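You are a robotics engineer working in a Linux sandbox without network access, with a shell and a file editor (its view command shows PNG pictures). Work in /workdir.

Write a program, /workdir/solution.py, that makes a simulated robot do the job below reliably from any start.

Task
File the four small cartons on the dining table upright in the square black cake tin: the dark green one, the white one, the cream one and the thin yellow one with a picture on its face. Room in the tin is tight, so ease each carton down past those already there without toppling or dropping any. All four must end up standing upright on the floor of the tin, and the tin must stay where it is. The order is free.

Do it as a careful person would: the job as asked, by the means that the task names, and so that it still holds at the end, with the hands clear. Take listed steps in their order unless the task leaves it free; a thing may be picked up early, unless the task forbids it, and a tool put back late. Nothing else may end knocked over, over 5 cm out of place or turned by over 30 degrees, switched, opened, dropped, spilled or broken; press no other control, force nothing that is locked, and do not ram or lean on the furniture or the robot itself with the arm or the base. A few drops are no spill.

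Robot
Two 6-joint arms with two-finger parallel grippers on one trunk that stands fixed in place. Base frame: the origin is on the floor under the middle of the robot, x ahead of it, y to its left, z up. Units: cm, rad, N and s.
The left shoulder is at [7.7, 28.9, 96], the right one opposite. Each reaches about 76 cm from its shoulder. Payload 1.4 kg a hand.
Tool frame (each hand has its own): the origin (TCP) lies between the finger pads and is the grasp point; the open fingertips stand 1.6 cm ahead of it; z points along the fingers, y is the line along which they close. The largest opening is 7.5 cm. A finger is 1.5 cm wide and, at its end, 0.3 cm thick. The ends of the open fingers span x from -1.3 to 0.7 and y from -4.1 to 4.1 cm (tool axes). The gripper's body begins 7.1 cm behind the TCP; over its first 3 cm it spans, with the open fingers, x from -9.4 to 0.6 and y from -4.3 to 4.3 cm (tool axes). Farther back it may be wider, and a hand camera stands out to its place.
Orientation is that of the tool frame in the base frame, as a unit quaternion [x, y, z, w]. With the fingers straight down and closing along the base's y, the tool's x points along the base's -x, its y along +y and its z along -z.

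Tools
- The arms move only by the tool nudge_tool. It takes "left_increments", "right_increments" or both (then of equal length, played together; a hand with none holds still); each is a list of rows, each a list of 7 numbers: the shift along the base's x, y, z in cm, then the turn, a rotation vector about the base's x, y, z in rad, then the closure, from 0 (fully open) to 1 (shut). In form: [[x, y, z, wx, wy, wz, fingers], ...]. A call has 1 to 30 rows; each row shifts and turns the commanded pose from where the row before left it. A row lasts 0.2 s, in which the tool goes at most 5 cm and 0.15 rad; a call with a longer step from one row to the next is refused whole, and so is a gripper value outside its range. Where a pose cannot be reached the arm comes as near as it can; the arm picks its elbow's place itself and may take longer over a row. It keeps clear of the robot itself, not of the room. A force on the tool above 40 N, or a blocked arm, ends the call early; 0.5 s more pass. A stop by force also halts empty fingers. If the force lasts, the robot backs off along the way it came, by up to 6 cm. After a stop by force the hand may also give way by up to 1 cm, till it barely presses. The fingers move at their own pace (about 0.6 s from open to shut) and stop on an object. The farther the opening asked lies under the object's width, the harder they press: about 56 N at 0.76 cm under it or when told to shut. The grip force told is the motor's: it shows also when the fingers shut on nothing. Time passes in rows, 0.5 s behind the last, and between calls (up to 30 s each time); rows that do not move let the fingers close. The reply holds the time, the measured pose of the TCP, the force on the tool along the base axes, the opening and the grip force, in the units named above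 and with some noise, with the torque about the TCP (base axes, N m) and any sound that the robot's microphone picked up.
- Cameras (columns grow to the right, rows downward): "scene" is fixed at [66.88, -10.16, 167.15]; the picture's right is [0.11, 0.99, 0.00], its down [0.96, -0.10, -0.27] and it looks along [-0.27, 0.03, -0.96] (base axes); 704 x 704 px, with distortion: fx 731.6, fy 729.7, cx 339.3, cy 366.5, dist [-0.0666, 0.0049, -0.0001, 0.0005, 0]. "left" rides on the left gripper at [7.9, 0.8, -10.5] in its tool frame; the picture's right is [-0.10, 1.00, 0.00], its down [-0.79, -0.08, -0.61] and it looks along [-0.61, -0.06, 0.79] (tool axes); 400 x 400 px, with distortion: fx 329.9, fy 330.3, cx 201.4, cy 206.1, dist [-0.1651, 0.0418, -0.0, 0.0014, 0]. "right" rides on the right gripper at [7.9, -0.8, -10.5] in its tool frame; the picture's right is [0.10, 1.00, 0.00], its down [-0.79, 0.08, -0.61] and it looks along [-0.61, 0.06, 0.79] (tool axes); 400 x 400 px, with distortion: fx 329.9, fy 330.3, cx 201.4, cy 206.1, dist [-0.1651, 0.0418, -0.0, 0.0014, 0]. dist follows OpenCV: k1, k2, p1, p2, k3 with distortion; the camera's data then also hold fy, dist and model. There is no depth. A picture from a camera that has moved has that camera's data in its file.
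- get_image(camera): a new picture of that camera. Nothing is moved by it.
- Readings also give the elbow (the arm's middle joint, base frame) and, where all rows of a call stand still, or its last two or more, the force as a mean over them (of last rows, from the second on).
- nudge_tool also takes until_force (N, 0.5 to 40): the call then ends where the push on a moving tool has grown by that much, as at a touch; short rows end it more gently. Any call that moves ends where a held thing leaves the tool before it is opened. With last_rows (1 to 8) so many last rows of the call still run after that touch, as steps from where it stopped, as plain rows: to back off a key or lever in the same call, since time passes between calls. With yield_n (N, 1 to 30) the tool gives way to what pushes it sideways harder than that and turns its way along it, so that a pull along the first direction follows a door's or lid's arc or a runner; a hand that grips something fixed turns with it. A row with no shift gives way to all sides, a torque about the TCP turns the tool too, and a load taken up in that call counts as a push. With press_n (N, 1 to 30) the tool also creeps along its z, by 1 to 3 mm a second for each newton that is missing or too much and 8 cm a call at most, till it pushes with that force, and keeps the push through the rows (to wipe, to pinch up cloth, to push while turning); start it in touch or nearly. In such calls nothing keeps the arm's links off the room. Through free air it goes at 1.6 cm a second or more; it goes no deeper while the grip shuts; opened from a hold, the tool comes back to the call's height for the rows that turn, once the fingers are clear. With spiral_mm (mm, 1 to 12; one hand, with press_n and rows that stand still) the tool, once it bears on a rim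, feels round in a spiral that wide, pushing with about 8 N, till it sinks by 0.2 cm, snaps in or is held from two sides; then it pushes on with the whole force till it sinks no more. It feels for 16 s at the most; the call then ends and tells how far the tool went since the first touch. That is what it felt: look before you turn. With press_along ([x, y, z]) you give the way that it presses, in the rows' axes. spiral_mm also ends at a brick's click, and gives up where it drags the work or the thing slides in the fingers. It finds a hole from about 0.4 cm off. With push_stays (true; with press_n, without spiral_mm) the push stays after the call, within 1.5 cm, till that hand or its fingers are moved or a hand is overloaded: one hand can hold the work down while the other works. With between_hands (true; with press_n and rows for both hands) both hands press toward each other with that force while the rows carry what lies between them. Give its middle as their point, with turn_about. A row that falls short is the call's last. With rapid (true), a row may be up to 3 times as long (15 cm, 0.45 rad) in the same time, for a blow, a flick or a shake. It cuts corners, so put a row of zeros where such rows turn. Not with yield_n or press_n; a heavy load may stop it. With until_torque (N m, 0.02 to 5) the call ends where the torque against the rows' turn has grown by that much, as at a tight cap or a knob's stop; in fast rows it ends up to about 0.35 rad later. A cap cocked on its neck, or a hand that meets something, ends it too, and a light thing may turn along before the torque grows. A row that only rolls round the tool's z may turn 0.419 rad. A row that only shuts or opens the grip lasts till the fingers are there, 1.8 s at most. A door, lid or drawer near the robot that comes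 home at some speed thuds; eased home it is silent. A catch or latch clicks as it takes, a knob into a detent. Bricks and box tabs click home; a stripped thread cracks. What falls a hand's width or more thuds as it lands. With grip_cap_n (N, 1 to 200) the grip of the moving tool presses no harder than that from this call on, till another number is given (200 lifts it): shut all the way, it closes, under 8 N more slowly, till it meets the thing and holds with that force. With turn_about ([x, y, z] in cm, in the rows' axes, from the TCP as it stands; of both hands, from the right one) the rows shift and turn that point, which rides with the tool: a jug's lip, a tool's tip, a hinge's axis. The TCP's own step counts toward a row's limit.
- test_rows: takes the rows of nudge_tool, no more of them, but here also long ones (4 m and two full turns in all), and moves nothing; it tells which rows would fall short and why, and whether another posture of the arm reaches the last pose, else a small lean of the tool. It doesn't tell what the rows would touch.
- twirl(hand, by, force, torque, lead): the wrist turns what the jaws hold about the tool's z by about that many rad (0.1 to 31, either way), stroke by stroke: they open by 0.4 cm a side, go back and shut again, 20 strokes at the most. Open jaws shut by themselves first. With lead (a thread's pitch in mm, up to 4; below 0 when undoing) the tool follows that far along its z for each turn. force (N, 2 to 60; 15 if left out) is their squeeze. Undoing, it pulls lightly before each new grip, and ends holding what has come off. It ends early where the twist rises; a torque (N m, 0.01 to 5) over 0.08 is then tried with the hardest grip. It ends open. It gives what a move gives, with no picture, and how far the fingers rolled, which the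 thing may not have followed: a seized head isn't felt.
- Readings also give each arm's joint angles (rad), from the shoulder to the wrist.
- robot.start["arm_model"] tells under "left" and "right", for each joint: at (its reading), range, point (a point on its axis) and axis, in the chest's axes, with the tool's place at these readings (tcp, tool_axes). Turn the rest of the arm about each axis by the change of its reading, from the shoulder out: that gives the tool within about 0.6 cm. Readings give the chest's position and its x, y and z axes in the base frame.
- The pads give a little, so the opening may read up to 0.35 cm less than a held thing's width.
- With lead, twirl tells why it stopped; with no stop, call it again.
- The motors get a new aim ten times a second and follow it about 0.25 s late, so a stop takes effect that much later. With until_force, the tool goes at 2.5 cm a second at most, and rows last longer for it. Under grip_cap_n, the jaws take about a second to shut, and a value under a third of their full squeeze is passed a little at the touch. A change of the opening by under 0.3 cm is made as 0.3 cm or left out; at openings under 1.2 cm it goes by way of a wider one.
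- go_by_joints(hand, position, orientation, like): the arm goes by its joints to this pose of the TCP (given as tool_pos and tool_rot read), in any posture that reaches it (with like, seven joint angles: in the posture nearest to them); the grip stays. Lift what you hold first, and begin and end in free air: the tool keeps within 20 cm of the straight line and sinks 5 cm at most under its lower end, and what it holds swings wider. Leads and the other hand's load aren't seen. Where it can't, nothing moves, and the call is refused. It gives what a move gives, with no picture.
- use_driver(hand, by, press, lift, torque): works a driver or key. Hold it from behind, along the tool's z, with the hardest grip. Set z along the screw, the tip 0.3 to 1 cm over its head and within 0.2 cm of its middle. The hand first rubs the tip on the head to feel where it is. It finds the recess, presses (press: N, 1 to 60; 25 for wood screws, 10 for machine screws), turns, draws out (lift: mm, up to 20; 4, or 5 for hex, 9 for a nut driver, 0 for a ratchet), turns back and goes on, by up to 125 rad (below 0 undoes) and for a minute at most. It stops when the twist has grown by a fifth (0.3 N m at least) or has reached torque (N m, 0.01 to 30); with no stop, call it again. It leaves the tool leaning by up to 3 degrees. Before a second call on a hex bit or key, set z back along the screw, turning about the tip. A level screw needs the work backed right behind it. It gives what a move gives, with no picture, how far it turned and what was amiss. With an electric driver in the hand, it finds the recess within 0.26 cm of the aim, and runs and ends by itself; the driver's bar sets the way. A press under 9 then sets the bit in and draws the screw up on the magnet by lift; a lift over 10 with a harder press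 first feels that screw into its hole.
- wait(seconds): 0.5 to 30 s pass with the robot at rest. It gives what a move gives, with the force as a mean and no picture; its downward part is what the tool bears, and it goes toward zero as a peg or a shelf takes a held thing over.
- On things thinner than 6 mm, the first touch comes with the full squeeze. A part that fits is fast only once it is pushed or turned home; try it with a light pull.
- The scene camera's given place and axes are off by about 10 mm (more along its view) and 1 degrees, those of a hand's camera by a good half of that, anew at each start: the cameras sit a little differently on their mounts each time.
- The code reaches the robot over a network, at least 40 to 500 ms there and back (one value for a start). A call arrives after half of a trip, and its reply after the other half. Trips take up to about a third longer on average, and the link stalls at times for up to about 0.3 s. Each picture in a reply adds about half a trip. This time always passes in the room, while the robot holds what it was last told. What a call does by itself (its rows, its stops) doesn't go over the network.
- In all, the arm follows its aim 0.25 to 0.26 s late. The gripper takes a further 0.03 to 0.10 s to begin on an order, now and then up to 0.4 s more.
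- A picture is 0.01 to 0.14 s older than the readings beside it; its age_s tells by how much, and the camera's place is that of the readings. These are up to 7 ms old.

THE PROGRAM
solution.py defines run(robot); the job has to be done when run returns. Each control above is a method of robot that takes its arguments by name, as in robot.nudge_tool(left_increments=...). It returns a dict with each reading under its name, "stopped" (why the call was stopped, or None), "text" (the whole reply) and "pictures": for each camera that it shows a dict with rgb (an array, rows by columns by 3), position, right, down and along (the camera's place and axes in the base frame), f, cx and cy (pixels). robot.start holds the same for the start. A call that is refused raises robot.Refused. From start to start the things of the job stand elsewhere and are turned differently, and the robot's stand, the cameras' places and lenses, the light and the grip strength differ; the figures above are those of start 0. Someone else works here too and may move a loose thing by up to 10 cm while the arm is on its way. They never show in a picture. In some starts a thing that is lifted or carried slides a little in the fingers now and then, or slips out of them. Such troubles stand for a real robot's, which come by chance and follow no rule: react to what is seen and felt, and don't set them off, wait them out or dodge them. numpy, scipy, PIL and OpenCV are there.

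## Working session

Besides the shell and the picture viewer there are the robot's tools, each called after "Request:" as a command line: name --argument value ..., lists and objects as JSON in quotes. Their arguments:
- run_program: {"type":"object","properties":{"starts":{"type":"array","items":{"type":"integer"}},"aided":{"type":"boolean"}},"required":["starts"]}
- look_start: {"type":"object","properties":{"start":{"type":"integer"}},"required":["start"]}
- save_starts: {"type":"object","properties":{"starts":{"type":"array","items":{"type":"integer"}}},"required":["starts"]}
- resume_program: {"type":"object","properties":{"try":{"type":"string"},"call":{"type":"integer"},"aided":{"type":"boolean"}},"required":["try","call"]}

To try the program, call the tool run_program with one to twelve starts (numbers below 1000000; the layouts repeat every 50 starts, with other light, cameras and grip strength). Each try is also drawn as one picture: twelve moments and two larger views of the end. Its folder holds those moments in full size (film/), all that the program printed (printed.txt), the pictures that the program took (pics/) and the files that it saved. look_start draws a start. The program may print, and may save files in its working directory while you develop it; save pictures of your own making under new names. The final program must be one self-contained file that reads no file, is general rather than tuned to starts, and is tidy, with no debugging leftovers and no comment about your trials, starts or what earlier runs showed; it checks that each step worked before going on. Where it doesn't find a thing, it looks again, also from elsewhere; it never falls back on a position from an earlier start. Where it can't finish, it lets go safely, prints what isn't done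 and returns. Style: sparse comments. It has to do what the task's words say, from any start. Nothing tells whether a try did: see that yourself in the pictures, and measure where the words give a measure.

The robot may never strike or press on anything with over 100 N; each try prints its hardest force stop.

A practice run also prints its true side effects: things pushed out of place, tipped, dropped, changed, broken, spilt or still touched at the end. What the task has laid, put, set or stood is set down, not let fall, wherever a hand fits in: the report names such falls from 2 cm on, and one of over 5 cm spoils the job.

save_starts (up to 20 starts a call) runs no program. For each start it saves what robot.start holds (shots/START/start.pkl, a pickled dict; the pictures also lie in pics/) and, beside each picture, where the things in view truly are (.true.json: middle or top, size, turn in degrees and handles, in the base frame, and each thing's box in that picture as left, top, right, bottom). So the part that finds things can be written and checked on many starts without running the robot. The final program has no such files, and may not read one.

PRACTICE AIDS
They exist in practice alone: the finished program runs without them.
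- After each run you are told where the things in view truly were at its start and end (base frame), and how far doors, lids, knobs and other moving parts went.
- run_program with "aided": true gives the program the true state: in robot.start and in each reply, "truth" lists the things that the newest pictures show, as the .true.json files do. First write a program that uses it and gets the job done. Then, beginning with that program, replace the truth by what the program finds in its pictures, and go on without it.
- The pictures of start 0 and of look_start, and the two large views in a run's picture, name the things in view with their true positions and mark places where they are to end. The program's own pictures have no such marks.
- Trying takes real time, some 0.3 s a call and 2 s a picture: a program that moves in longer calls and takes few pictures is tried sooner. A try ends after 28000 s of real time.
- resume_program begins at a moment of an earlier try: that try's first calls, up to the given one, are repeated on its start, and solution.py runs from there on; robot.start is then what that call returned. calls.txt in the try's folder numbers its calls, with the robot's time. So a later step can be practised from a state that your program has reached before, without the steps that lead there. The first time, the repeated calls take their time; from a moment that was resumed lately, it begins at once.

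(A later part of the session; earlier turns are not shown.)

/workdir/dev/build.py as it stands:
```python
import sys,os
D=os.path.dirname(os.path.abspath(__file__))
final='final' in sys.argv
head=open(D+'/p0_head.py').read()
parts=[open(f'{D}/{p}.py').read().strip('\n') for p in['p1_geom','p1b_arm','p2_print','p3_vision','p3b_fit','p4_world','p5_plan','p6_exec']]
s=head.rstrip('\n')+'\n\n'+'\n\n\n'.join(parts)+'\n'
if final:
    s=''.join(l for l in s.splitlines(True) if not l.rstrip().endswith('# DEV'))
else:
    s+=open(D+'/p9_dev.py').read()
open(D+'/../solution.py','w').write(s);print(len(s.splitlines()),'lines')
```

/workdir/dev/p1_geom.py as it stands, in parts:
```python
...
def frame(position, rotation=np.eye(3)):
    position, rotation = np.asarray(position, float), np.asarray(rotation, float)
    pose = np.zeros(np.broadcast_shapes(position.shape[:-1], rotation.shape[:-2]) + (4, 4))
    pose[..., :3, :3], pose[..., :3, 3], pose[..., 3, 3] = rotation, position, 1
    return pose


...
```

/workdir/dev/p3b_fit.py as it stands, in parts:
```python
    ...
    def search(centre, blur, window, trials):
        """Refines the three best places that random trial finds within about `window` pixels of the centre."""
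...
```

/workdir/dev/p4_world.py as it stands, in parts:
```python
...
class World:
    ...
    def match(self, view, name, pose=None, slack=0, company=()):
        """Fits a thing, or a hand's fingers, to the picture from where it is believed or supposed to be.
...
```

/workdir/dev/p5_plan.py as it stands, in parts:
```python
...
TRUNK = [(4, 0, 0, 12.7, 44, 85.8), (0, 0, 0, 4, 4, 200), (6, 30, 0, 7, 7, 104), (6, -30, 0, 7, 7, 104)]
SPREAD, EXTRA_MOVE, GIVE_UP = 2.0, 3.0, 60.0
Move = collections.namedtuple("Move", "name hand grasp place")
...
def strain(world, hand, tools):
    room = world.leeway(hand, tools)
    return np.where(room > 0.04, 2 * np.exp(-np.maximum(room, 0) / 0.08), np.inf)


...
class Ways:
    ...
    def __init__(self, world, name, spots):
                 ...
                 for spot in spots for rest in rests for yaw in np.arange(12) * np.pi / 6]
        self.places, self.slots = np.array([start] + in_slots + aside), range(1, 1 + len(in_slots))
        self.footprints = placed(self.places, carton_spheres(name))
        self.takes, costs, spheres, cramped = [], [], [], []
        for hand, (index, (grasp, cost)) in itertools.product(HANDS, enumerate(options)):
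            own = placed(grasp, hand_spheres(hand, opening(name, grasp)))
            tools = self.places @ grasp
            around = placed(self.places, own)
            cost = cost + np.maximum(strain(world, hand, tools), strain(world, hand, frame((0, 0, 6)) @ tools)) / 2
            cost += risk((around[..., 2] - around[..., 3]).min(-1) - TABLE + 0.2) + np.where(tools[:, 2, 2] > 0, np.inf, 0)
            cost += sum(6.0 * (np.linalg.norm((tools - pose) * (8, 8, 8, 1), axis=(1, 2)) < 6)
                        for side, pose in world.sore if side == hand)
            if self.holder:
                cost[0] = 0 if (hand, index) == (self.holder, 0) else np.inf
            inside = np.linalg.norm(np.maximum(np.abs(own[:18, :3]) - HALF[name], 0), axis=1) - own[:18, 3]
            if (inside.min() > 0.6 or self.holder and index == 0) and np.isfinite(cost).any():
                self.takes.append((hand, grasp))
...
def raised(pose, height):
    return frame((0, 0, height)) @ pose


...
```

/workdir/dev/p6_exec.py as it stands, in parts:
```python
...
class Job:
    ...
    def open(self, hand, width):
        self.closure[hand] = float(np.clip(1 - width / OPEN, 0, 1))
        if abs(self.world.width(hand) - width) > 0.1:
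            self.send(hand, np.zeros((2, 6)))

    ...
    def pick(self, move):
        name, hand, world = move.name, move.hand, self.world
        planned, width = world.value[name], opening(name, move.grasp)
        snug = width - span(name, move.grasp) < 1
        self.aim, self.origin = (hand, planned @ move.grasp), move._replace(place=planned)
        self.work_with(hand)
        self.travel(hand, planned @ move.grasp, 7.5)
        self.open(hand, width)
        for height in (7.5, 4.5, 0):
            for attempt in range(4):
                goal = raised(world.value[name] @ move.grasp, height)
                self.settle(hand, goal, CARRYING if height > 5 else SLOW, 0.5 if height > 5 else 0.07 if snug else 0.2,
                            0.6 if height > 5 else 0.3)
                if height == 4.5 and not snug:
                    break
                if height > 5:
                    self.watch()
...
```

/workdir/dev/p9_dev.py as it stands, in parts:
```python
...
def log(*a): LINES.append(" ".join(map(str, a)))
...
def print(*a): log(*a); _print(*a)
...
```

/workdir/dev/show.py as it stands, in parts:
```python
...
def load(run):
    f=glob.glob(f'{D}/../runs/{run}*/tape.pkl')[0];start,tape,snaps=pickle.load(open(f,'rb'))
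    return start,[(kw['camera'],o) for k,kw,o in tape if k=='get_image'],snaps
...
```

```bash
cd /workdir/dev; export OMP_NUM_THREADS=1 OPENBLAS_NUM_THREADS=1; python3 - <<'E'
def sub(f,a,b):
    s=open(f).read();assert s.count(a)==1,(f,a,s.count(a));open(f,'w').write(s.replace(a,b))
f='p5_plan.py'
sub(f,'strain(world, hand, frame((0, 0, 6)) @ tools)) / 2','strain(world, hand, raised(tools, HOVER))) / 2')
sub(f,'SPREAD, EXTRA_MOVE, GIVE_UP = 2.0, 3.0, 60.0','SPREAD, HOVER = 2.0, 7.5  # how much wider than a carton the fingers open, and how high above it they first stop\nEXTRA_MOVE, GIVE_UP = 3.0, 60.0  # costs')
f='p6_exec.py'
sub(f,'planned @ move.grasp, 7.5)','planned @ move.grasp, HOVER)')
sub(f,'for height in (7.5, 4.5, 0):','for height in (HOVER, 4.5, 0):')
E
python3 t_plan.py | awk '$2>5 || /NOWAY|STUCK|\*|\(/'; python3 build.py
```

```text
 3   6.0 tin [64.  5.] gR60 yL50 cR50 wL40
 4  10.3 tin [58.  6.] wL40 gR50 yL30 cR40W
 6   6.9 tin [68. -3.] gR60 yL70 cR60 wR50
 8  12.3 tin [68.  8.] yL60 gR60 wL50 cR60W
11  12.7 tin [50. 11.] wL30 gR40W cL70 yL20
15   5.4 tin [61.  9.] wL50 yL50 cR70 gR50
16  10.0 tin [56.  4.] cR40W yL30 wL50 gL40
18  11.8 tin [62.  1.] yL60 wR50 gR60 cR60W
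23   8.1 tin [71. -3.] yR60 gR60 cR60 wR50
27   5.2 tin [62.  5.] cR70 wL50 gR50 yR50
29   8.6 tin [68.  3.] yL70 cR60 gR60 wR50
30  10.2 tin [58.  1.] yL50 gR60 wL30 cR50W
31   5.6 tin [65.  7.] yL60 wL50 gL50 cR50
33   6.1 tin [68. -3.] cR60 wL60 yL70 gL50
34   9.8 tin [57.  2.] wL50 gL40 cR40W yL30
35  10.9 tin [60. 10.] yL50 wL40 cR50 gR60W
37  10.0 tin [56.  7.] yL50 wL40 gR50 cR60W
39   5.5 tin [63.  2.] gL50 cR40 yL40 wR60
1452 lines
```

Request:
run_program --starts '[52,64,65,67,68,69]'

```text
start 52: the program ran to its end; ended at 245 s after 118 calls; force stops 0; side effects: none; picture: runs/012_start52/film.png
truly, at the start (base frame, cm): box of stock cubes middle [42.1, -4.7, 80.5], turned 7.0 degrees; cake tin1 top [60.5, 5.0, 76.4], turned 115.0 degrees; box of bay leaves middle [31.0, 2.3, 81.0], turned 63.0 degrees; box of dried yeast middle [55.5, -19.0, 80.7], turned -131.0 degrees; box of cake candles middle [34.0, 12.8, 81.0], turned 69.0 degrees; napkin middle [24.4, 31.8, 76.1], its own corners [[45.8, 34.4, 76.2], [23.6, 51.8, 76.4], [5.2, 29.8, 76.1], [27.2, 12.4, 76.1]], 100% lying open; square cake tin middle [60.5, 5.0, 78.2], turned 115.0 degrees; apple middle [53.9, 43.9, 79.1], turned 135.0 degrees; apple middle [64.5, 42.9, 79.2], turned 136.0 degrees
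truly, at the end (base frame, cm): box of stock cubes middle [62.8, 10.4, 80.9], turned -64.0 degrees; cake tin1 top [60.5, 5.0, 76.4], turned 116.0 degrees; box of bay leaves middle [56.8, 8.1, 81.4], turned 116.0 degrees; box of dried yeast middle [62.5, 1.7, 81.1], turned -154.0 degrees; box of cake candles middle [54.8, 2.0, 81.4], turned 116.0 degrees; napkin middle [24.4, 31.8, 76.1], its own corners [[45.8, 34.4, 76.2], [23.6, 51.8, 76.4], [5.2, 29.8, 76.1], [27.2, 12.4, 76.1]], 100% lying open; apple middle [53.9, 43.9, 79.1], turned 135.0 degrees; apple middle [64.5, 42.9, 79.2], turned 136.0 degrees
All four cartons stand in the tin.

start 64: the program ran to its end; ended at 236 s after 128 calls; force stops 0; side effects: none; picture: runs/012_start64/film.png
truly, at the start (base frame, cm): box of stock cubes middle [51.8, -17.3, 80.5], turned -69.0 degrees; cake tin1 top [62.6, 0.3, 76.4], turned -114.0 degrees; box of bay leaves middle [38.8, -2.9, 81.0], turned 10.0 degrees; box of dried yeast middle [62.2, -28.1, 80.7], turned 11.0 degrees; box of cake candles middle [36.9, 7.1, 81.0], turned -164.0 degrees; napkin middle [24.4, 31.8, 76.1], its own corners [[45.8, 34.4, 76.2], [23.6, 51.8, 76.4], [5.2, 29.8, 76.1], [27.2, 12.4, 76.1]], 100% lying open; square cake tin middle [62.6, 0.3, 78.2], turned -114.0 degrees; left dining table drawer middle [43.7, 30.7, 64.4], slid to 0.0 (shut 0.0, open 60.5)
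truly, at the end (base frame, cm): box of stock cubes middle [68.3, 2.2, 80.9], turned -24.0 degrees; cake tin1 top [62.7, 0.3, 76.4], turned -114.0 degrees; box of bay leaves middle [57.4, -1.4, 81.4], turned -24.0 degrees; box of dried yeast middle [63.5, -3.8, 81.1], turned 66.0 degrees; box of cake candles middle [60.7, 5.9, 81.4], turned 156.0 degrees; napkin middle [24.4, 31.8, 76.1], its own corners [[45.8, 34.4, 76.2], [23.6, 51.8, 76.4], [5.2, 29.8, 76.1], [27.2, 12.4, 76.1]], 100% lying open; apple middle [53.9, 43.9, 79.1], turned 135.0 degrees
truly, parts that move: left dining table drawer slides from 0 (shut) to 605 (open) mm: 0 at the start, 0 to 0 on the way, 0 at the end; right dining table drawer slides from 0 (shut) to 605 (open) mm: 0 at the start, 0 to 0 on the way, 0 at the end
All four cartons stand in the tin.

start 65: the program ran to its end; ended at 262 s after 120 calls; force stops 0; side effects: none; picture: runs/012_start65/film.png
truly, at the start (base frame, cm): box of stock cubes middle [57.0, -10.6, 80.5], turned -146.0 degrees; cake tin1 top [61.2, 8.7, 76.4], turned 33.0 degrees; box of bay leaves middle [46.2, -6.5, 81.0], turned 72.0 degrees; box of dried yeast middle [74.5, -17.8, 80.7], turned -138.0 degrees; box of cake candles middle [36.6, 6.5, 81.0], turned 119.0 degrees; napkin middle [31.5, 31.8, 76.1], its own corners [[52.8, 34.4, 76.2], [30.6, 51.8, 76.4], [12.2, 29.8, 76.1], [34.2, 12.4, 76.1]], 100% lying open; square cake tin middle [61.2, 8.7, 78.2], turned 33.0 degrees; left dining table drawer middle [50.7, 30.7, 64.4], slid to 0.0 (shut 0.0, open 60.5)
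truly, at the end (base frame, cm): box of stock cubes middle [58.2, 7.0, 80.9], turned -147.0 degrees; box of bay leaves middle [64.5, 4.0, 81.4], turned 33.0 degrees; box of dried yeast middle [58.1, 14.0, 81.1], turned -146.0 degrees; box of cake candles middle [67.0, 12.2, 81.4], turned 122.0 degrees; napkin middle [31.5, 31.8, 76.1], its own corners [[52.8, 34.4, 76.2], [30.6, 51.8, 76.4], [12.2, 29.8, 76.1], [34.2, 12.4, 76.1]], 100% lying open; apple middle [60.9, 43.9, 79.1], turned 135.0 degrees
truly, parts that move: left dining table drawer slides from 0 (shut) to 605 (open) mm: 0 at the start, 0 to 0 on the way, 0 at the end; right dining table drawer slides from 0 (shut) to 605 (open) mm: 0 at the start, 0 to 0 on the way, 0 at the end
All four cartons stand in the tin.

start 67: the program ran to its end; ended at 237 s after 127 calls; force stops 0; side effects: none; picture: runs/012_start67/film.png
truly, at the start (base frame, cm): box of stock cubes middle [44.8, -8.3, 80.5], turned -136.0 degrees; cake tin1 top [48.6, 14.4, 76.4], turned 133.0 degrees; box of bay leaves middle [41.8, -0.8, 81.0], turned 52.0 degrees; box of dried yeast middle [66.3, -19.8, 80.7], turned 45.0 degrees; box of cake candles middle [30.3, 0.8, 81.0], turned -16.0 degrees; square cake tin middle [48.6, 14.4, 78.2], turned 133.0 degrees; napkin middle [24.4, 31.8, 76.1], its own corners [[45.8, 34.4, 76.2], [23.6, 51.8, 76.4], [5.2, 29.8, 76.1], [27.2, 12.4, 76.1]], 100% lying open; apple middle [53.9, 43.9, 79.1], turned 135.0 degrees; apple middle [64.5, 42.9, 79.2], turned 136.0 degrees
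truly, at the end (base frame, cm): box of stock cubes middle [48.7, 9.1, 80.9], turned -137.0 degrees; cake tin1 top [48.6, 14.4, 76.4], turned 133.0 degrees; box of bay leaves middle [55.0, 13.7, 81.4], turned 133.0 degrees; box of dried yeast middle [43.0, 15.0, 81.1], turned 44.0 degrees; box of cake candles middle [48.7, 20.7, 81.4], turned -47.0 degrees; napkin middle [24.4, 31.8, 76.1], its own corners [[45.8, 34.4, 76.2], [23.6, 51.8, 76.4], [5.2, 29.8, 76.1], [27.2, 12.4, 76.1]], 100% lying open; apple middle [53.9, 43.9, 79.1], turned 135.0 degrees; apple middle [64.5, 42.9, 79.2], turned 136.0 degrees
All four cartons stand in the tin.

start 68: the program ran to its end; ended at 248 s after 122 calls; force stops 0; side effects: none; picture: runs/012_start68/film.png
truly, at the start (base frame, cm): box of stock cubes middle [52.2, -14.3, 80.5], turned -47.0 degrees; cake tin1 top [62.5, 0.6, 76.4], turned -41.0 degrees; box of bay leaves middle [44.7, -11.2, 81.0], turned 57.0 degrees; box of dried yeast middle [69.2, -14.1, 80.7], turned 78.0 degrees; box of cake candles middle [43.1, 4.8, 81.0], turned -161.0 degrees; napkin middle [27.9, 28.3, 76.1], its own corners [[49.3, 30.9, 76.2], [27.1, 48.3, 76.4], [8.7, 26.3, 76.1], [30.7, 8.9, 76.1]], 100% lying open; square cake tin middle [62.5, 0.6, 78.2], turned -41.0 degrees; left dining table drawer middle [47.2, 27.1, 64.4], slid to 0.0 (shut 0.0, open 60.5)
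truly, at the end (base frame, cm): box of stock cubes middle [66.0, -2.0, 80.9], turned 49.0 degrees; cake tin1 top [62.5, 0.6, 76.4], turned -41.0 degrees; box of bay leaves middle [58.3, 4.6, 81.4], turned 50.0 degrees; box of dried yeast middle [55.7, -1.3, 81.1], turned 139.0 degrees; box of cake candles middle [67.0, 5.6, 81.4], turned 139.0 degrees; napkin middle [27.9, 28.3, 76.1], its own corners [[49.3, 30.9, 76.2], [27.1, 48.3, 76.4], [8.7, 26.3, 76.1], [30.7, 8.9, 76.1]], 100% lying open; apple middle [57.4, 40.4, 79.1], turned 135.0 degrees
truly, parts that move: left dining table drawer slides from 0 (shut) to 605 (open) mm: 0 at the start, 0 to 0 on the way, 0 at the end; right dining table drawer slides from 0 (shut) to 605 (open) mm: 0 at the start, 0 to 0 on the way, 0 at the end
All four cartons stand in the tin.

start 69: the program ran to its end; ended at 288 s after 128 calls; force stops 0; side effects: none; picture: runs/012_start69/film.png
truly, at the start (base frame, cm): box of stock cubes middle [38.0, -6.9, 80.5], turned -125.0 degrees; cake tin1 top [53.9, 4.2, 76.4], turned 46.0 degrees; box of bay leaves middle [29.3, 11.7, 81.0], turned -37.0 degrees; box of dried yeast middle [46.7, -18.2, 80.7], turned 129.0 degrees; box of cake candles middle [31.0, -3.4, 81.0], turned 10.0 degrees; napkin middle [17.3, 31.8, 76.1], its own corners [[38.7, 34.4, 76.2], [16.5, 51.8, 76.4], [-1.9, 29.8, 76.1], [20.1, 12.4, 76.1]], 100% lying open; square cake tin middle [53.9, 4.2, 78.2], turned 46.0 degrees; apple middle [46.8, 43.9, 79.1], turned 135.0 degrees; apple middle [57.5, 42.9, 79.2], turned 136.0 degrees
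truly, at the end (base frame, cm): box of stock cubes middle [57.0, 7.0, 80.9], turned -44.0 degrees; cake tin1 top [53.9, 4.2, 76.4], turned 46.0 degrees; box of bay leaves middle [51.5, 1.3, 81.4], turned -45.0 degrees; box of dried yeast middle [55.5, -2.6, 81.1], turned -134.0 degrees; box of cake candles middle [49.5, 9.0, 81.4], turned 46.0 degrees; apple middle [46.8, 43.9, 79.1], turned 135.0 degrees; napkin middle [17.3, 31.8, 76.1], its own corners [[38.7, 34.4, 76.2], [16.5, 51.8, 76.4], [-1.9, 29.8, 76.1], [20.1, 12.4, 76.1]], 100% lying open
truly, parts that move: right dining table drawer slides from 0 (shut) to 605 (open) mm: 0 at the start, 0 to 0 on the way, 0 at the end
All four cartons stand in the tin.
```

```bash
cd /workdir/runs; cat > /workdir/dev/scan.py <<'E'
import sys,glob,re,numpy as np
for pat in sys.argv[1:]:
  for f in sorted(glob.glob(f'/workdir/runs/{pat}*/log.txt')):
    out=[];rel=[]
    for l in open(f):
        l=l.strip()
        if l.startswith('in hand'):
            v=np.array(re.search(r'\[(.*)\]',l).group(1).split(),float)
            if np.linalg.norm(v[:3])>.5 or np.abs(v[3:]).max()>3: out.append(l)
        elif l.startswith('release'):
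            a=[np.array(x.split(),float) for x in re.findall(r'\[([^\],]*)\]',l)];rel.append([a[0][2],np.abs(a[1]).max()])
        elif re.match(r'loose|flip|SOUND|Looking|Traceback|Not done',l) or 'TRUE-MOVED' in l: out.append(l[:150])
        elif l.startswith('look'):
            m=re.search(r' a(-?\d+)/(\d+)',l)
            if m and int(m.group(1))<50 and int(m.group(2))>50 or re.search(r'[gwcy]-?\d+/\d+\([^)]*\)!',l): out.append(l[:150])
    rel=np.array(rel).reshape(-1,2)
    print(f.split('/')[-2],'release z',rel[:,0].round(2),'lean',rel[:,1].round(1))
    for l in out: print('    ',l)
E
python3 /workdir/dev/scan.py 012 010_start5[467] 010_start6[03] 011_start5[59]
```

```text
012_start52 release z [0.08 0.22 0.03 0.01] lean [1.1 1.4 0.7 0.3]
012_start64 release z [0.56 0.08 0.05 0.12] lean [1.2 0.7 1.1 1.2]
012_start65 release z [ 0.13  0.    0.16 -0.01] lean [0.8 0.9 1.  2.1]
012_start67 release z [-0.07 -0.01  0.14  0.1 ] lean [1.4 0.2 1.3 1.4]
     loose green [-0.08 -0.01  0.13 -0.    0.04 -0.  ] q 0.75 -> 0.82
012_start68 release z [ 0.02  0.08 -0.03 -0.03] lean [0.6 0.7 0.8 0.8]
012_start69 release z [ 0.1  -0.23 -0.07  0.01] lean [0.5 1.5 0.4 0.8]
     loose green [-0.17  0.05  0.03  0.    0.01  0.  ] q 0.56 -> 0.63
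010_start54 release z [ 0.15 -0.07  0.07  0.03] lean [0.8 1.  0.3 0.6]
010_start56 release z [-0.06  0.02  0.07 -0.06] lean [0.4 0.6 1.  0.6]
     look right #32 t=324 w84/165(0.1,0) a68/500(0.1,0) g67/207(0.0,0) c81/188(0.0,0) y43/26(0.0,0)! t60/85(0.0,0)
010_start57 release z [-0.02 -0.    0.03  0.17] lean [0.7 0.2 0.8 0.9]
     look scene #27 t=260 g81/196(0.0,0) y86/196(0.0,0) w89/148(0.0,0) t85/306(0.0,0) c15/27(0.0,0)!
     look scene #31 t=286 g80/197(0.0,0) y87/196(0.0,0) w89/148(0.0,0) t85/306(0.0,0) c6/27(0.0,0)!
     loose cream [ 0.42  0.04 -0.15  0.   -0.03 -0.01] q 0.73 -> 0.82
     loose cream [-0.03 -0.    0.32 -0.    0.02 -0.  ] q 0.82 -> 0.90
010_start60 release z [-0.04  0.08  0.01  0.12] lean [1.7 1.4 0.2 0.9]
010_start63 release z [ 0.    0.05 -0.03  0.04] lean [0.4 1.1 1.4 0.5]
011_start55 release z [ 0.04 -0.27  0.08  0.14] lean [0.3 0.8 1.3 1.2]
011_start59 release z [0.07 0.05 0.1  0.07] lean [0.7 0.2 0.1 1.2]
     Looking again, as the left arm stopped short.
```

View /workdir/runs/012_start64/film.png

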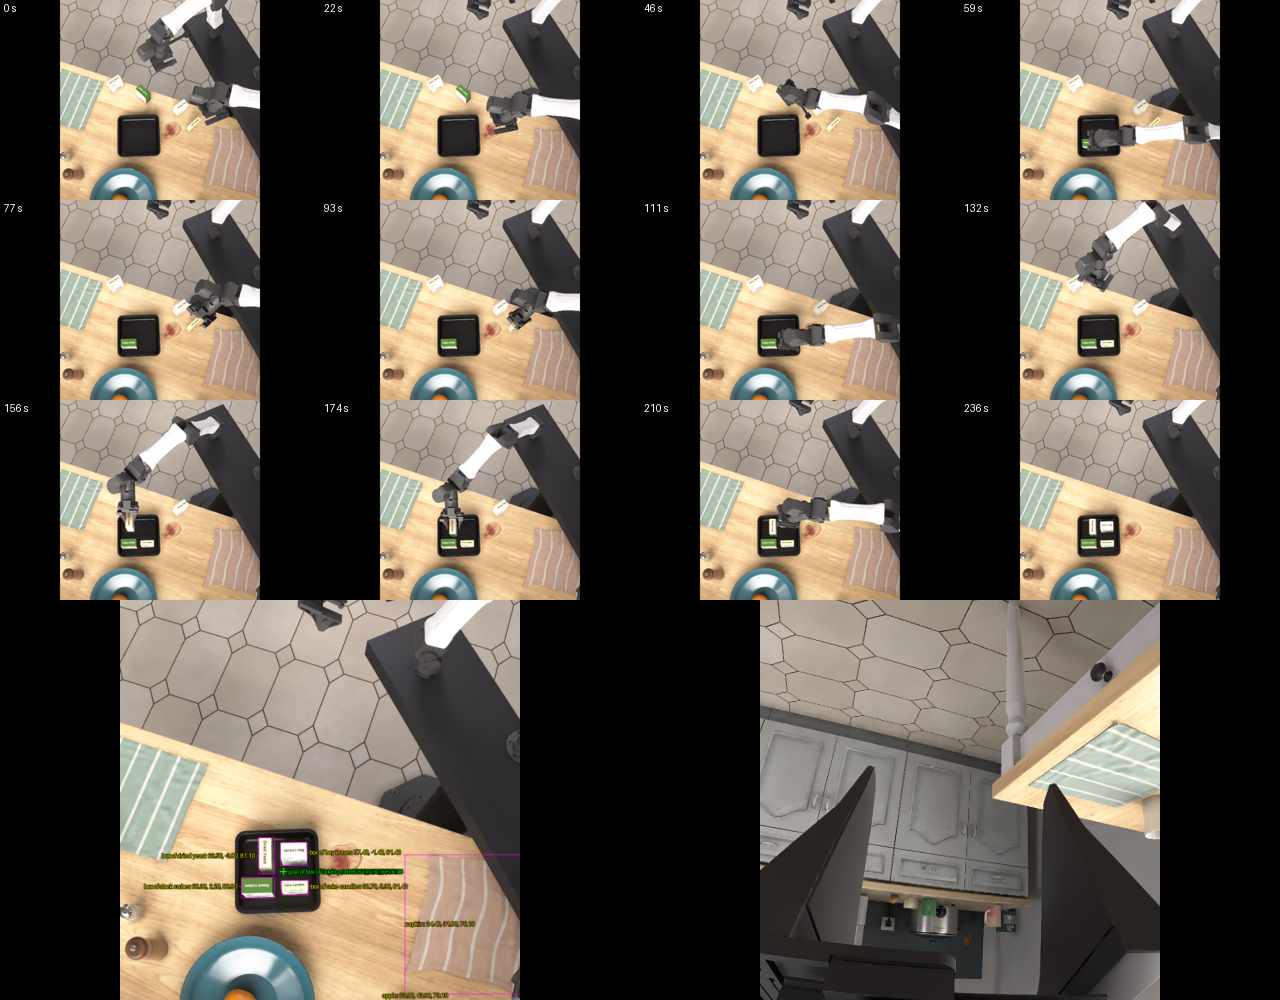

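```bash
cd /workdir/runs; sed -n 20,40p 012_start64/log.txt | cut -c1-170
```

```text
   settle 1 [ 0.1  -0.04  0.   -0.15 -0.06  0.06]
   settle 2 [-0.19  0.05  0.    0.46  0.63 -0.05]
  look left #6 t=40 f79/139(0.0,0) a90/270(0.2,0) g94/197(0.1,0) c78/74(0.0,0)
   off 0 [-0.52  0.03 -0.31]
   shut 3.39 12.7
   route left up 5.8 to [67.08  2.57 90.27] (+7.7)
  look scene #7 t=53 c84/136(0.0,0) w80/90(0.0,0) t92/170(0.0,0)
  look left #8 t=53 g66/201(0.2,1) a65/108(0.3,0) t64/108(0.1,0)
   in hand [-0.14  0.01  0.15  0.04 -1.21 -0.05] w 3.39
   settle 1 [ 0.11  0.11  0.07  0.11 -0.12  0.54]
   settle 1 [-0.02  0.13  0.04 -0.    0.12  0.49]
  look left #9 t=58 g78/197(0.1,2) a84/119(0.4,0) t84/107(0.1,0)
   in hand [-0.04  0.01  0.17 -0.04  0.21  0.06] w 3.39
   settle 3 [ 0.01  0.01  0.04 -0.3  -0.21 -0.12]
   down 0.94 F [2.0, -1.3, 0.3]
   down 0.60 F [-7.0, 3.0, -1.1]
   down 0.56 F [-1.6, 0.4, 0.5]
   release at [ 4.13 -4.19  0.56] lean [ 1.23 -0.09] F [-2.0, 0.5, -0.2]
  look left #10 t=71 f77/139(0.0,0) a67/321(0.1,1) g86/137(0.1,0) t60/184(0.1,0)
MOVE yellow left tilt 40 span 2.0 to [4.33 4.5  5.4 ] cost 2.3
   route left up 4.0 to [37.33  6.47 93.44] (+9.6)
```

Request:
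run_program --starts '[70,71,72,74,75,76]'

```text
start 70: the program ran to its end; ended at 256 s after 123 calls; force stops 0; side effects: none; picture: runs/013_start70/film.png
truly, at the start (base frame, cm): box of stock cubes middle [42.8, -15.9, 80.5], turned -49.0 degrees; cake tin1 top [60.5, -5.9, 76.4], turned 139.0 degrees; box of bay leaves middle [36.6, -9.3, 81.0], turned 103.0 degrees; box of dried yeast middle [54.7, -25.7, 80.7], turned -18.0 degrees; box of cake candles middle [32.0, 11.7, 81.0], turned -82.0 degrees; napkin middle [20.9, 28.3, 76.1], its own corners [[42.2, 30.9, 76.2], [20.0, 48.3, 76.4], [1.6, 26.3, 76.1], [23.6, 8.9, 76.1]], 100% lying open; square cake tin middle [60.5, -5.9, 78.2], turned 139.0 degrees; left dining table drawer middle [40.1, 27.1, 64.4], slid to 0.0 (shut 0.0, open 60.5)
truly, at the end (base frame, cm): box of stock cubes middle [55.2, -6.5, 80.9], turned 49.0 degrees; cake tin1 top [60.5, -5.9, 76.4], turned 139.0 degrees; box of bay leaves middle [60.1, -0.1, 81.4], turned 139.0 degrees; box of dried yeast middle [66.3, -5.5, 81.1], turned 50.0 degrees; box of cake candles middle [61.1, -12.2, 81.4], turned -132.0 degrees; apple middle [50.3, 40.4, 79.1], turned 135.0 degrees; napkin middle [20.9, 28.3, 76.1], its own corners [[42.2, 30.9, 76.2], [20.0, 48.3, 76.4], [1.6, 26.3, 76.1], [23.6, 8.9, 76.1]], 100% lying open
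truly, parts that move: left dining table drawer slides from 0 (shut) to 605 (open) mm: 0 at the start, 0 to 0 on the way, 0 at the end; right dining table drawer slides from 0 (shut) to 605 (open) mm: 0 at the start, 0 to 0 on the way, 0 at the end
All four cartons stand in the tin.

start 71: the program ran to its end; ended at 289 s after 146 calls; force stops 0; side effects: none; picture: runs/013_start71/film.png
truly, at the start (base frame, cm): box of stock cubes middle [52.6, -18.1, 80.5], turned -82.0 degrees; cake tin1 top [62.9, 1.7, 76.4], turned -56.0 degrees; box of bay leaves middle [45.3, -10.1, 81.0], turned 5.0 degrees; box of dried yeast middle [66.6, -26.3, 80.7], turned -143.0 degrees; box of cake candles middle [38.8, 4.0, 81.0], turned -47.0 degrees; napkin middle [27.9, 28.3, 76.1], its own corners [[49.3, 30.9, 76.2], [27.1, 48.3, 76.4], [8.7, 26.3, 76.1], [30.7, 8.9, 76.1]], 100% lying open; left dining table drawer middle [47.2, 27.1, 64.4], slid to 0.0 (shut 0.0, open 60.5); square cake tin middle [62.9, 1.7, 78.2], turned -56.0 degrees; apple middle [57.4, 40.4, 79.1], turned 135.0 degrees
truly, at the end (base frame, cm): box of stock cubes middle [60.0, -0.3, 80.9], turned -146.0 degrees; cake tin1 top [62.9, 1.7, 76.4], turned -56.0 degrees; box of bay leaves middle [66.4, 4.2, 81.4], turned -56.0 degrees; box of dried yeast middle [66.6, -3.1, 81.1], turned -146.0 degrees; box of cake candles middle [59.0, 6.4, 81.4], turned 37.0 degrees; napkin middle [27.9, 28.3, 76.1], its own corners [[49.3, 30.9, 76.2], [27.1, 48.3, 76.4], [8.7, 26.3, 76.1], [30.7, 8.9, 76.1]], 100% lying open; apple middle [57.4, 40.4, 79.1], turned 135.0 degrees
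truly, parts that move: left dining table drawer slides from 0 (shut) to 605 (open) mm: 0 at the start, 0 to 0 on the way, 0 at the end; right dining table drawer slides from 0 (shut) to 605 (open) mm: 0 at the start, 0 to 0 on the way, 0 at the end
All four cartons stand in the tin.

start 72: the program ran to its end; ended at 279 s after 136 calls; force stops 0; side effects: none; picture: runs/013_start72/film.png
truly, at the start (base frame, cm): box of stock cubes middle [43.0, -10.3, 80.5], turned -167.0 degrees; cake tin1 top [57.8, 2.5, 76.4], turned 34.0 degrees; box of bay leaves middle [28.8, 4.2, 81.0], turned -151.0 degrees; box of dried yeast middle [68.4, -13.9, 80.7], turned 15.0 degrees; box of cake candles middle [36.3, 13.9, 81.0], turned -116.0 degrees; napkin middle [24.4, 31.8, 76.1], its own corners [[45.8, 34.4, 76.2], [23.6, 51.8, 76.4], [5.2, 29.8, 76.1], [27.2, 12.4, 76.1]], 100% lying open; square cake tin middle [57.8, 2.5, 78.2], turned 34.0 degrees
truly, at the end (base frame, cm): box of stock cubes middle [64.1, 1.3, 80.9], turned 125.0 degrees; cake tin1 top [57.8, 2.5, 76.4], turned 34.0 degrees; box of bay leaves middle [52.4, 4.0, 81.4], turned 125.0 degrees; box of dried yeast middle [56.8, -2.9, 81.1], turned 35.0 degrees; box of cake candles middle [59.5, 8.6, 81.4], turned 124.0 degrees; napkin middle [24.4, 31.8, 76.1], its own corners [[45.8, 34.4, 76.2], [23.6, 51.8, 76.4], [5.2, 29.8, 76.1], [27.2, 12.4, 76.1]], 100% lying open; apple middle [53.9, 43.9, 79.1], turned 135.0 degrees; apple middle [64.5, 42.9, 79.2], turned 136.0 degrees
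truly, parts that move: left dining table drawer slides from 0 (shut) to 605 (open) mm: 0 at the start, 0 to 0 on the way, 0 at the end; right dining table drawer slides from 0 (shut) to 605 (open) mm: 0 at the start, 0 to 0 on the way, 0 at the end
Looking again, as the yellow carton isn't where it was.
All four cartons stand in the tin.

start 74: the program ran to its end; ended at 260 s after 115 calls; force stops 0; side effects: none; picture: runs/013_start74/film.png
truly, at the start (base frame, cm): box of stock cubes middle [37.0, -9.5, 80.5], turned -44.0 degrees; cake tin1 top [54.0, 6.7, 76.4], turned -127.0 degrees; box of bay leaves middle [24.1, 2.6, 81.0], turned -28.0 degrees; box of dried yeast middle [58.9, -9.0, 80.7], turned -134.0 degrees; box of cake candles middle [27.6, 9.6, 81.0], turned 36.0 degrees; napkin middle [17.3, 31.8, 76.1], its own corners [[38.7, 34.4, 76.2], [16.5, 51.8, 76.4], [-1.9, 29.8, 76.1], [20.1, 12.4, 76.1]], 100% lying open; square cake tin middle [54.0, 6.7, 78.2], turned -127.0 degrees; apple middle [46.8, 43.9, 79.1], turned 135.0 degrees; apple middle [57.5, 42.9, 79.2], turned 136.0 degrees; fruit bowl middle [74.2, 24.7, 79.1], turned 135.0 degrees; orange middle [75.9, 24.4, 80.0]
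truly, at the end (base frame, cm): box of stock cubes middle [56.6, 9.8, 80.9], turned -37.0 degrees; cake tin1 top [54.0, 6.7, 76.4], turned -127.0 degrees; box of bay leaves middle [52.2, 3.5, 81.4], turned -37.0 degrees; box of dried yeast middle [56.5, 0.2, 81.1], turned -126.0 degrees; box of cake candles middle [49.2, 10.7, 81.4], turned 53.0 degrees; apple middle [46.8, 43.9, 79.1], turned 135.0 degrees; napkin middle [17.3, 31.8, 76.1], its own corners [[38.7, 34.4, 76.2], [16.5, 51.8, 76.4], [-1.9, 29.8, 76.1], [20.1, 12.4, 76.1]], 100% lying open; apple middle [57.5, 42.9, 79.2], turned 136.0 degrees
truly, parts that move: right dining table drawer slides from 0 (shut) to 605 (open) mm: 0 at the start, 0 to 0 on the way, 0 at the end
All four cartons stand in the tin.

start 75: the program ran to its end; ended at 244 s after 126 calls; force stops 0; side effects: none; picture: runs/013_start75/film.png
truly, at the start (base frame, cm): box of stock cubes middle [52.4, -1.3, 80.5], turned -53.0 degrees; cake tin1 top [62.2, 10.5, 76.4], turned -60.0 degrees; box of bay leaves middle [41.0, 0.8, 81.0], turned 25.0 degrees; box of dried yeast middle [62.5, -19.9, 80.7], turned 16.0 degrees; box of cake candles middle [38.5, 8.1, 81.0], turned -169.0 degrees; napkin middle [27.9, 35.3, 76.1], its own corners [[49.3, 38.0, 76.2], [27.1, 55.4, 76.4], [8.7, 33.4, 76.1], [30.7, 16.0, 76.1]], 100% lying open; square cake tin middle [62.2, 10.5, 78.2], turned -60.0 degrees
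truly, at the end (base frame, cm): box of stock cubes middle [57.9, 10.0, 80.9], turned 29.0 degrees; cake tin1 top [62.2, 10.5, 76.4], turned -61.0 degrees; box of bay leaves middle [66.1, 12.6, 81.4], turned -60.0 degrees; box of dried yeast middle [61.6, 3.5, 81.1], turned 30.0 degrees; box of cake candles middle [59.2, 16.0, 81.4], turned -151.0 degrees; napkin middle [27.9, 35.3, 76.1], its own corners [[49.3, 38.0, 76.2], [27.1, 55.4, 76.4], [8.7, 33.4, 76.1], [30.7, 16.0, 76.1]], 100% lying open
truly, parts that move: left dining table drawer slides from 0 (shut) to 605 (open) mm: 0 at the start, 0 to 0 on the way, 0 at the end; right dining table drawer slides from 0 (shut) to 605 (open) mm: 0 at the start, 0 to 0 on the way, 0 at the end
All four cartons stand in the tin.

start 76: the program ran to its end; ended at 253 s after 128 calls; force stops 0; side effects: none; picture: runs/013_start76/film.png
truly, at the start (base frame, cm): box of stock cubes middle [49.8, -7.6, 80.5], turned -125.0 degrees; cake tin1 top [59.1, 15.4, 76.4], turned -125.0 degrees; box of bay leaves middle [37.8, 3.6, 81.0], turned -33.0 degrees; box of dried yeast middle [57.2, -14.6, 80.7], turned 48.0 degrees; box of cake candles middle [38.3, 16.5, 81.0], turned -122.0 degrees; napkin middle [27.9, 35.3, 76.1], its own corners [[49.3, 38.0, 76.2], [27.1, 55.4, 76.4], [8.7, 33.4, 76.1], [30.7, 16.0, 76.1]], 100% lying open; square cake tin middle [59.1, 15.4, 78.2], turned -125.0 degrees; left dining table drawer middle [47.2, 34.2, 64.4], slid to 0.0 (shut 0.0, open 60.5)
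truly, at the end (base frame, cm): box of stock cubes middle [60.1, 10.3, 80.9], turned -124.0 degrees; cake tin1 top [59.1, 15.4, 76.4], turned -125.0 degrees; box of bay leaves middle [65.9, 16.1, 81.4], turned -36.0 degrees; box of dried yeast middle [53.7, 14.6, 81.1], turned 55.0 degrees; box of cake candles middle [58.6, 21.7, 81.4], turned 145.0 degrees; napkin middle [27.9, 35.3, 76.1], its own corners [[49.3, 38.0, 76.2], [27.1, 55.4, 76.4], [8.7, 33.4, 76.1], [30.7, 16.0, 76.1]], 100% lying open; apple middle [57.4, 47.5, 79.1], turned 135.0 degrees; left dining table drawer middle [47.2, 34.2, 64.4], slid to 0.0 (shut 0.0, open 60.5)
truly, parts that move: left dining table drawer slides from 0 (shut) to 605 (open) mm: 0 at the start, 0 to 0 on the way, 0 at the end; right dining table drawer slides from 0 (shut) to 605 (open) mm: 0 at the start, 0 to 0 on the way, 0 at the end
All four cartons stand in the tin.
```

```bash
cd /workdir/runs; python3 ../dev/scan.py 013; grep -B12 -A14 "Looking again" 013_start72/log.txt | cut -c1-170
```

```text
013_start70 release z [0.1  0.05 0.1  0.02] lean [0.7 0.4 1.2 0.3]
013_start71 release z [-0.1  -0.07 -0.39 -0.05  0.19] lean [0.6 0.4 1.  0.6 1.4]
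     loose tin [-0.37 -0.39  0.   -0.    0.    0.06] q 0.54 -> 0.63
     loose tin [ 0.39  0.37  0.    0.   -0.   -0.06] q 0.42 -> 0.73
     look right #31 t=211 c75/178(0.1,1) a50/76(0.3,0) w50/76(0.1,0)!
     loose green [-0.2  -0.01  0.16 -0.    0.05 -0.  ] q 0.75 -> 0.83
013_start72 release z [0.09 0.18 0.09 0.01] lean [1.6 1.1 0.5 1.1]
     look left #14 t=101 f56/126(0.0,0) a58/369(0.4,1) w76/168(0.1,0) y44/162(0.0,0)! t42/32(0.0,0)
     Looking again, as the yellow carton isn't where it was.
     loose cream [ 0.43  0.05  0.2   0.   -0.04 -0.01] q 0.66 -> 0.77
     in hand [-0.4   0.05  0.31  0.34 -1.82  0.24] w 2.92
     loose white [-0.21 -0.03 -0.09 -0.01 -0.03 -0.01] q 0.60 -> 0.67
     look left #33 t=221 f77/126(0.0,0) a60/764(0.1,0) g90/152(0.0,0) w74/201(0.1,1) c39/154(0.0,0)! t56/251(0.0,0)
013_start74 release z [ 0.1  -0.03 -0.03 -0.02] lean [0.5 0.8 1.  0.8]
     loose tin [-0.12  0.07 -0.    0.    0.   -0.01] q 0.62 -> 0.77
013_start75 release z [ 0.13 -0.18  0.06 -0.01] lean [0.9 1.  0.6 1. ]
013_start76 release z [0.13 0.06 0.1  0.13] lean [2.  1.2 1.2 1. ]
  look left #11 t=80 g76/184(0.0,0) a81/102(0.2,0) t80/83(0.0,0)
   in hand [-0.08  0.    0.06 -0.3   0.68  0.11] w 3.38
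   settle 1 [-0.07  0.11  0.    0.41  0.35  0.4 ]
   down 0.17 F [2.7, -1.2, 1.1]
   down 0.04 F [-0.2, 0.2, 2.2]
   release at [ 4.33 -4.61  0.09] lean [-1.57 -1.13] F [-8.6, 2.7, 3.2]
  look left #12 t=91 f67/127(0.0,0) a67/431(0.1,1) g87/156(0.1,0) c84/61(0.1,0) t69/215(0.1,0)
MOVE yellow left tilt 40 span 2.0 to [4.33 4.5  5.4 ] cost 2.3
   route left up 5.7 to [36.37 14.07 92.36] (+8.6)
   settle 1 [ 0.12  0.01  0.24 -0.27 -0.44  0.08]
  look scene #13 t=101 w88/176(0.0,0) g92/154(0.1,0) t85/441(0.0,0) c89/149(0.0,0) y84/87(0.0,0)
  look left #14 t=101 f56/126(0.0,0) a58/369(0.4,1) w76/168(0.1,0) y44/162(0.0,0)! t42/32(0.0,0)
Looking again, as the yellow carton isn't where it was.
   route left up 1.4 to [ 30.   44.  103.8] (+1.8)
  look scene #15 t=109 w87/176(0.0,0) g93/154(0.0,0) t85/441(0.0,0) y86/158(0.0,0) c90/148(0.0,0)
MOVE cream right tilt 60 span 3.0 to [-4.   -4.    5.15] cost 2.4
   route right up 0.0 to [47.87 -4.8  93.98] (+0.0)
  look right #16 t=116 f89/120(0.0,0) a74/688(2.2,7) g75/204(0.1,1) c70/126(0.1,0) t81/323(0.1,0)
   route right up 0.0 to [ 52.   -16.08  93.99] (+0.0)
  look right #17 t=119 f73/120(0.0,0) a69/640(0.1,0) c61/157(0.0,0) g69/192(0.0,0) t74/291(0.1,0)
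MOVE cream right tilt 60 span 3.0 to [-4.   -4.    5.15] cost 2.4
   route right up 0.0 to [ 68.63 -13.83  90.8 ] (+7.5)
   settle 0 [-0.04 -0.28  0.09 -0.04  0.08  0.79]
  look scene #18 t=125 w88/176(0.0,0) y86/158(0.0,0) g94/134(0.0,0) t83/381(0.0,0)
  look right #19 t=125 f66/122(0.0,0) a71/119(0.5,0) c76/109(0.1,0)
   off 7.5 [-0.37  0.09  0.12]
   settle 2 [ 0.18 -0.05  0.12 -0.09 -0.26 -0.14]
```

```bash
cd /workdir/dev; export OMP_NUM_THREADS=1 OPENBLAS_NUM_THREADS=1; grep -n -B3 -A3 "loose tin" ../runs/013_start71/log.txt | cut -c1-150; python3 show.py 013_start72 14 14r 33 33r
```

```text
46-   off 0 [-0.01  0.13 -0.05]
47-   shut 1.94 6.8
48-   route left up 3.5 to [59.52  7.74 91.8 ] (+7.7)
49:   loose tin [-0.37 -0.39  0.   -0.    0.    0.06] q 0.54 -> 0.63
50-  look scene #14 t=103 c85/152(0.0,0) g88/118(0.0,0) t67/102(0.0,0)
51-  look left #15 t=103 y74/193(0.0,1) a86/241(0.3,0) w91/210(0.1,0) t49/31(0.0,0)
52-   in hand [ 0.01  0.01  0.02 -0.14  0.15  0.43] w 1.94
--
67-MOVE green right tilt 30 span 3.5 to [-17.61   2.58   4.49] cost 5.9
68-   route right up 0.0 to [ 52.87 -17.69  90.29] (+7.5)
69-   settle 0 [ 0.02 -0.11  0.18 -0.38  0.12  0.23]
70:   loose tin [ 0.39  0.37  0.    0.   -0.   -0.06] q 0.42 -> 0.73
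71-  look scene #20 t=145 w90/140(0.0,0) t73/286(0.0,0) y90/96(0.1,0) g79/25(0.0,0)
72-  look right #21 t=145 f78/119(0.0,0) a80/616(0.3,0) y71/29(0.1,0) w84/193(0.1,0) g92/171(0.1,0) t72/225(0.0,0)
73-   off 7.5 [-0.09 -0.01  0.07]
14 left {'fingers': (0.56, 126), 'all': (0.58, 369), 'white': (0.76, 168), 'yellow': (0.44, 162), 'tin': (0.42, 32)} ['yellow']
14 left {'fingers': (0.56, 126), 'all': (0.58, 369), 'white': (0.76, 168), 'yellow': (0.44, 162), 'tin': (0.42, 32)} ['yellow']
33 left {'fingers': (0.77, 126), 'all': (0.6, 764), 'green': (0.9, 152), 'white': (0.74, 201), 'cream': (0.39, 154), 'tin': (0.56, 251)} ['cream']
33 left {'fingers': (0.77, 126), 'all': (0.6, 764), 'green': (0.9, 152), 'white': (0.74, 201), 'cream': (0.39, 154), 'tin': (0.56, 251)} ['cream']
```

View /workdir/view/a.png

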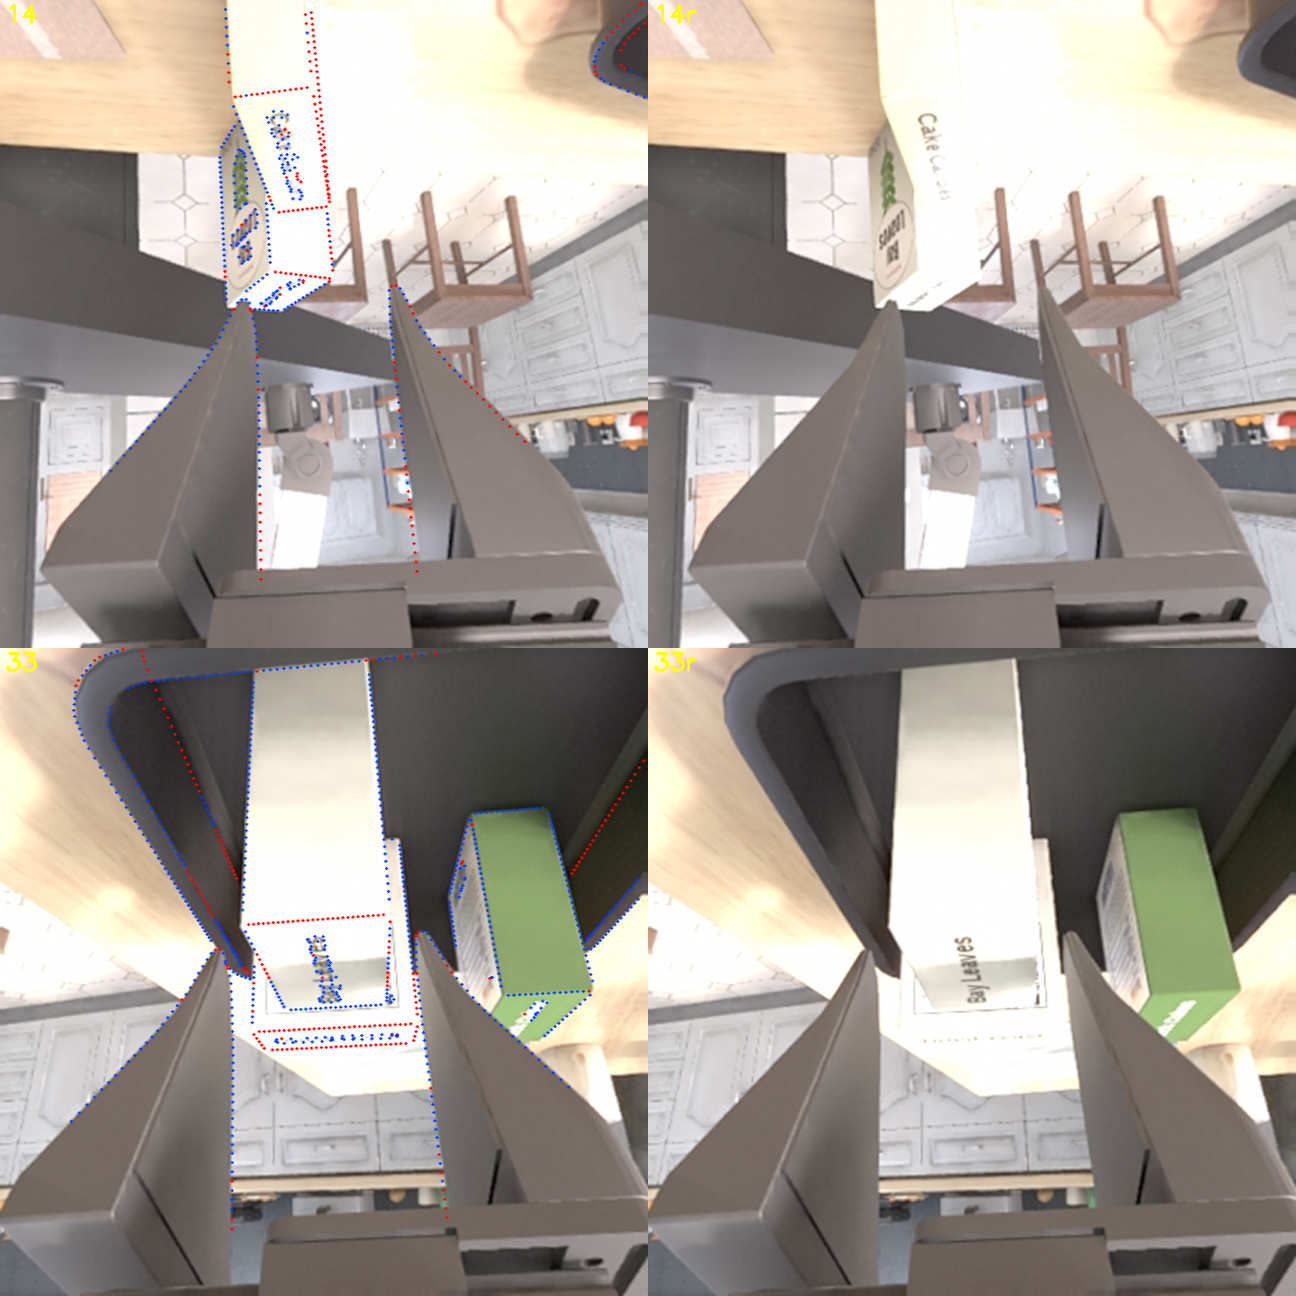

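```bash
cd /workdir/dev; export OMP_NUM_THREADS=1 OPENBLAS_NUM_THREADS=1; cat > /tmp/z.py <<'E'
import sys;sys.path.insert(0,'/workdir/dev')
from show import *
st,pics,snaps=load('013_start72');im=pics[13][1]['pictures']['left']['rgb']
print(im[40,130:200:3].T);print(im[62,130:200:3].T)
im=pics[32][1]['pictures']['left']['rgb'];print(im[150:250:4,190].T)
for f in sorted(glob.glob('/workdir/runs/01[23]*/tape.pkl')):
    st,pics,_=load(f.split('/')[-2]);s=''
    for cam in('scene','left','right'):
        A=np.concatenate([o['pictures'][cam]['rgb'][::3,::3].reshape(-1,3) for c,o in pics if c==cam]);L=A.mean(1)
        s+=f' | {cam} top {np.percentile(A,99.5,axis=0).astype(int)} >240 {100*(L>240).mean():.0f}%'
    print(f.split('/')[-2],s)
E
python3 /tmp/z.py
```

```text
[[201 198 197 194 255 255 253 254 254 255 255 254 254 255 254 255 255 254 255 255 255 255 254 253]
 [163 159 158 155 254 255 255 254 254 255 255 255 254 255 254 255 255 254 255 255 255 255 255 254]
 [125 120 117 111 208 231 228 230 232 237 241 244 244 246 245 245 246 244 244 246 250 247 254 254]]
[[206 201 200 199 192 255 255 255 254 254 255 255 255 255 255 255 254 255 255 255 255 255 255 254]
 [167 161 161 159 156 255 255 255 254 254 255 255 255 255 254 255 254 255 255 255 255 255 255 255]
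 [125 120 118 117 114 211 224 227 225 226 228 228 231 231 234 238 244 250 254 254 255 251 254 255]]
[[255 255 255 255 254 255 255 152 255 255 255 235 214 213 214 217 230 240 252 186 255 255 255 255 255]
 [255 255 255 255 255 255 254 137 250 255 255 228 208 208 208 212 224 233 246 180 255 255 255 255 255]
 [254 255 255 255 255 255 254 118 231 247 246 208 192 192 193 195 208 216 228 171 255 254 255 253 247]]
012_start52  | scene top [231 228 228] >240 0% | left top [242 239 238] >240 0% | right top [255 255 252] >240 3%
012_start64  | scene top [253 253 255] >240 3% | left top [255 255 254] >240 3% | right top [248 253 255] >240 3%
012_start65  | scene top [250 249 251] >240 2% | left top [255 255 255] >240 3% | right top [255 255 255] >240 7%
012_start67  | scene top [239 238 242] >240 0% | left top [255 244 229] >240 1% | right top [246 244 241] >240 1%
012_start68  | scene top [238 232 230] >240 0% | left top [255 247 241] >240 2% | right top [255 255 255] >240 5%
012_start69  | scene top [255 252 240] >240 1% | left top [255 255 233] >240 1% | right top [255 250 245] >240 1%
013_start70  | scene top [253 243 248] >240 2% | left top [227 252 255] >240 1% | right top [243 245 244] >240 1%
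013_start71  | scene top [250 241 239] >240 1% | left top [255 255 255] >240 5% | right top [255 254 250] >240 4%
013_start72  | scene top [242 248 253] >240 1% | left top [255 255 255] >240 14% | right top [255 255 255] >240 8%
013_start74  | scene top [255 253 251] >240 2% | left top [233 224 221] >240 0% | right top [255 255 255] >240 7%
013_start75  | scene top [240 243 247] >240 1% | left top [246 251 254] >240 2% | right top [255 255 255] >240 10%
013_start76  | scene top [255 255 255] >240 14% | left top [255 255 245] >240 3% | right top [255 255 255] >240 9%
```

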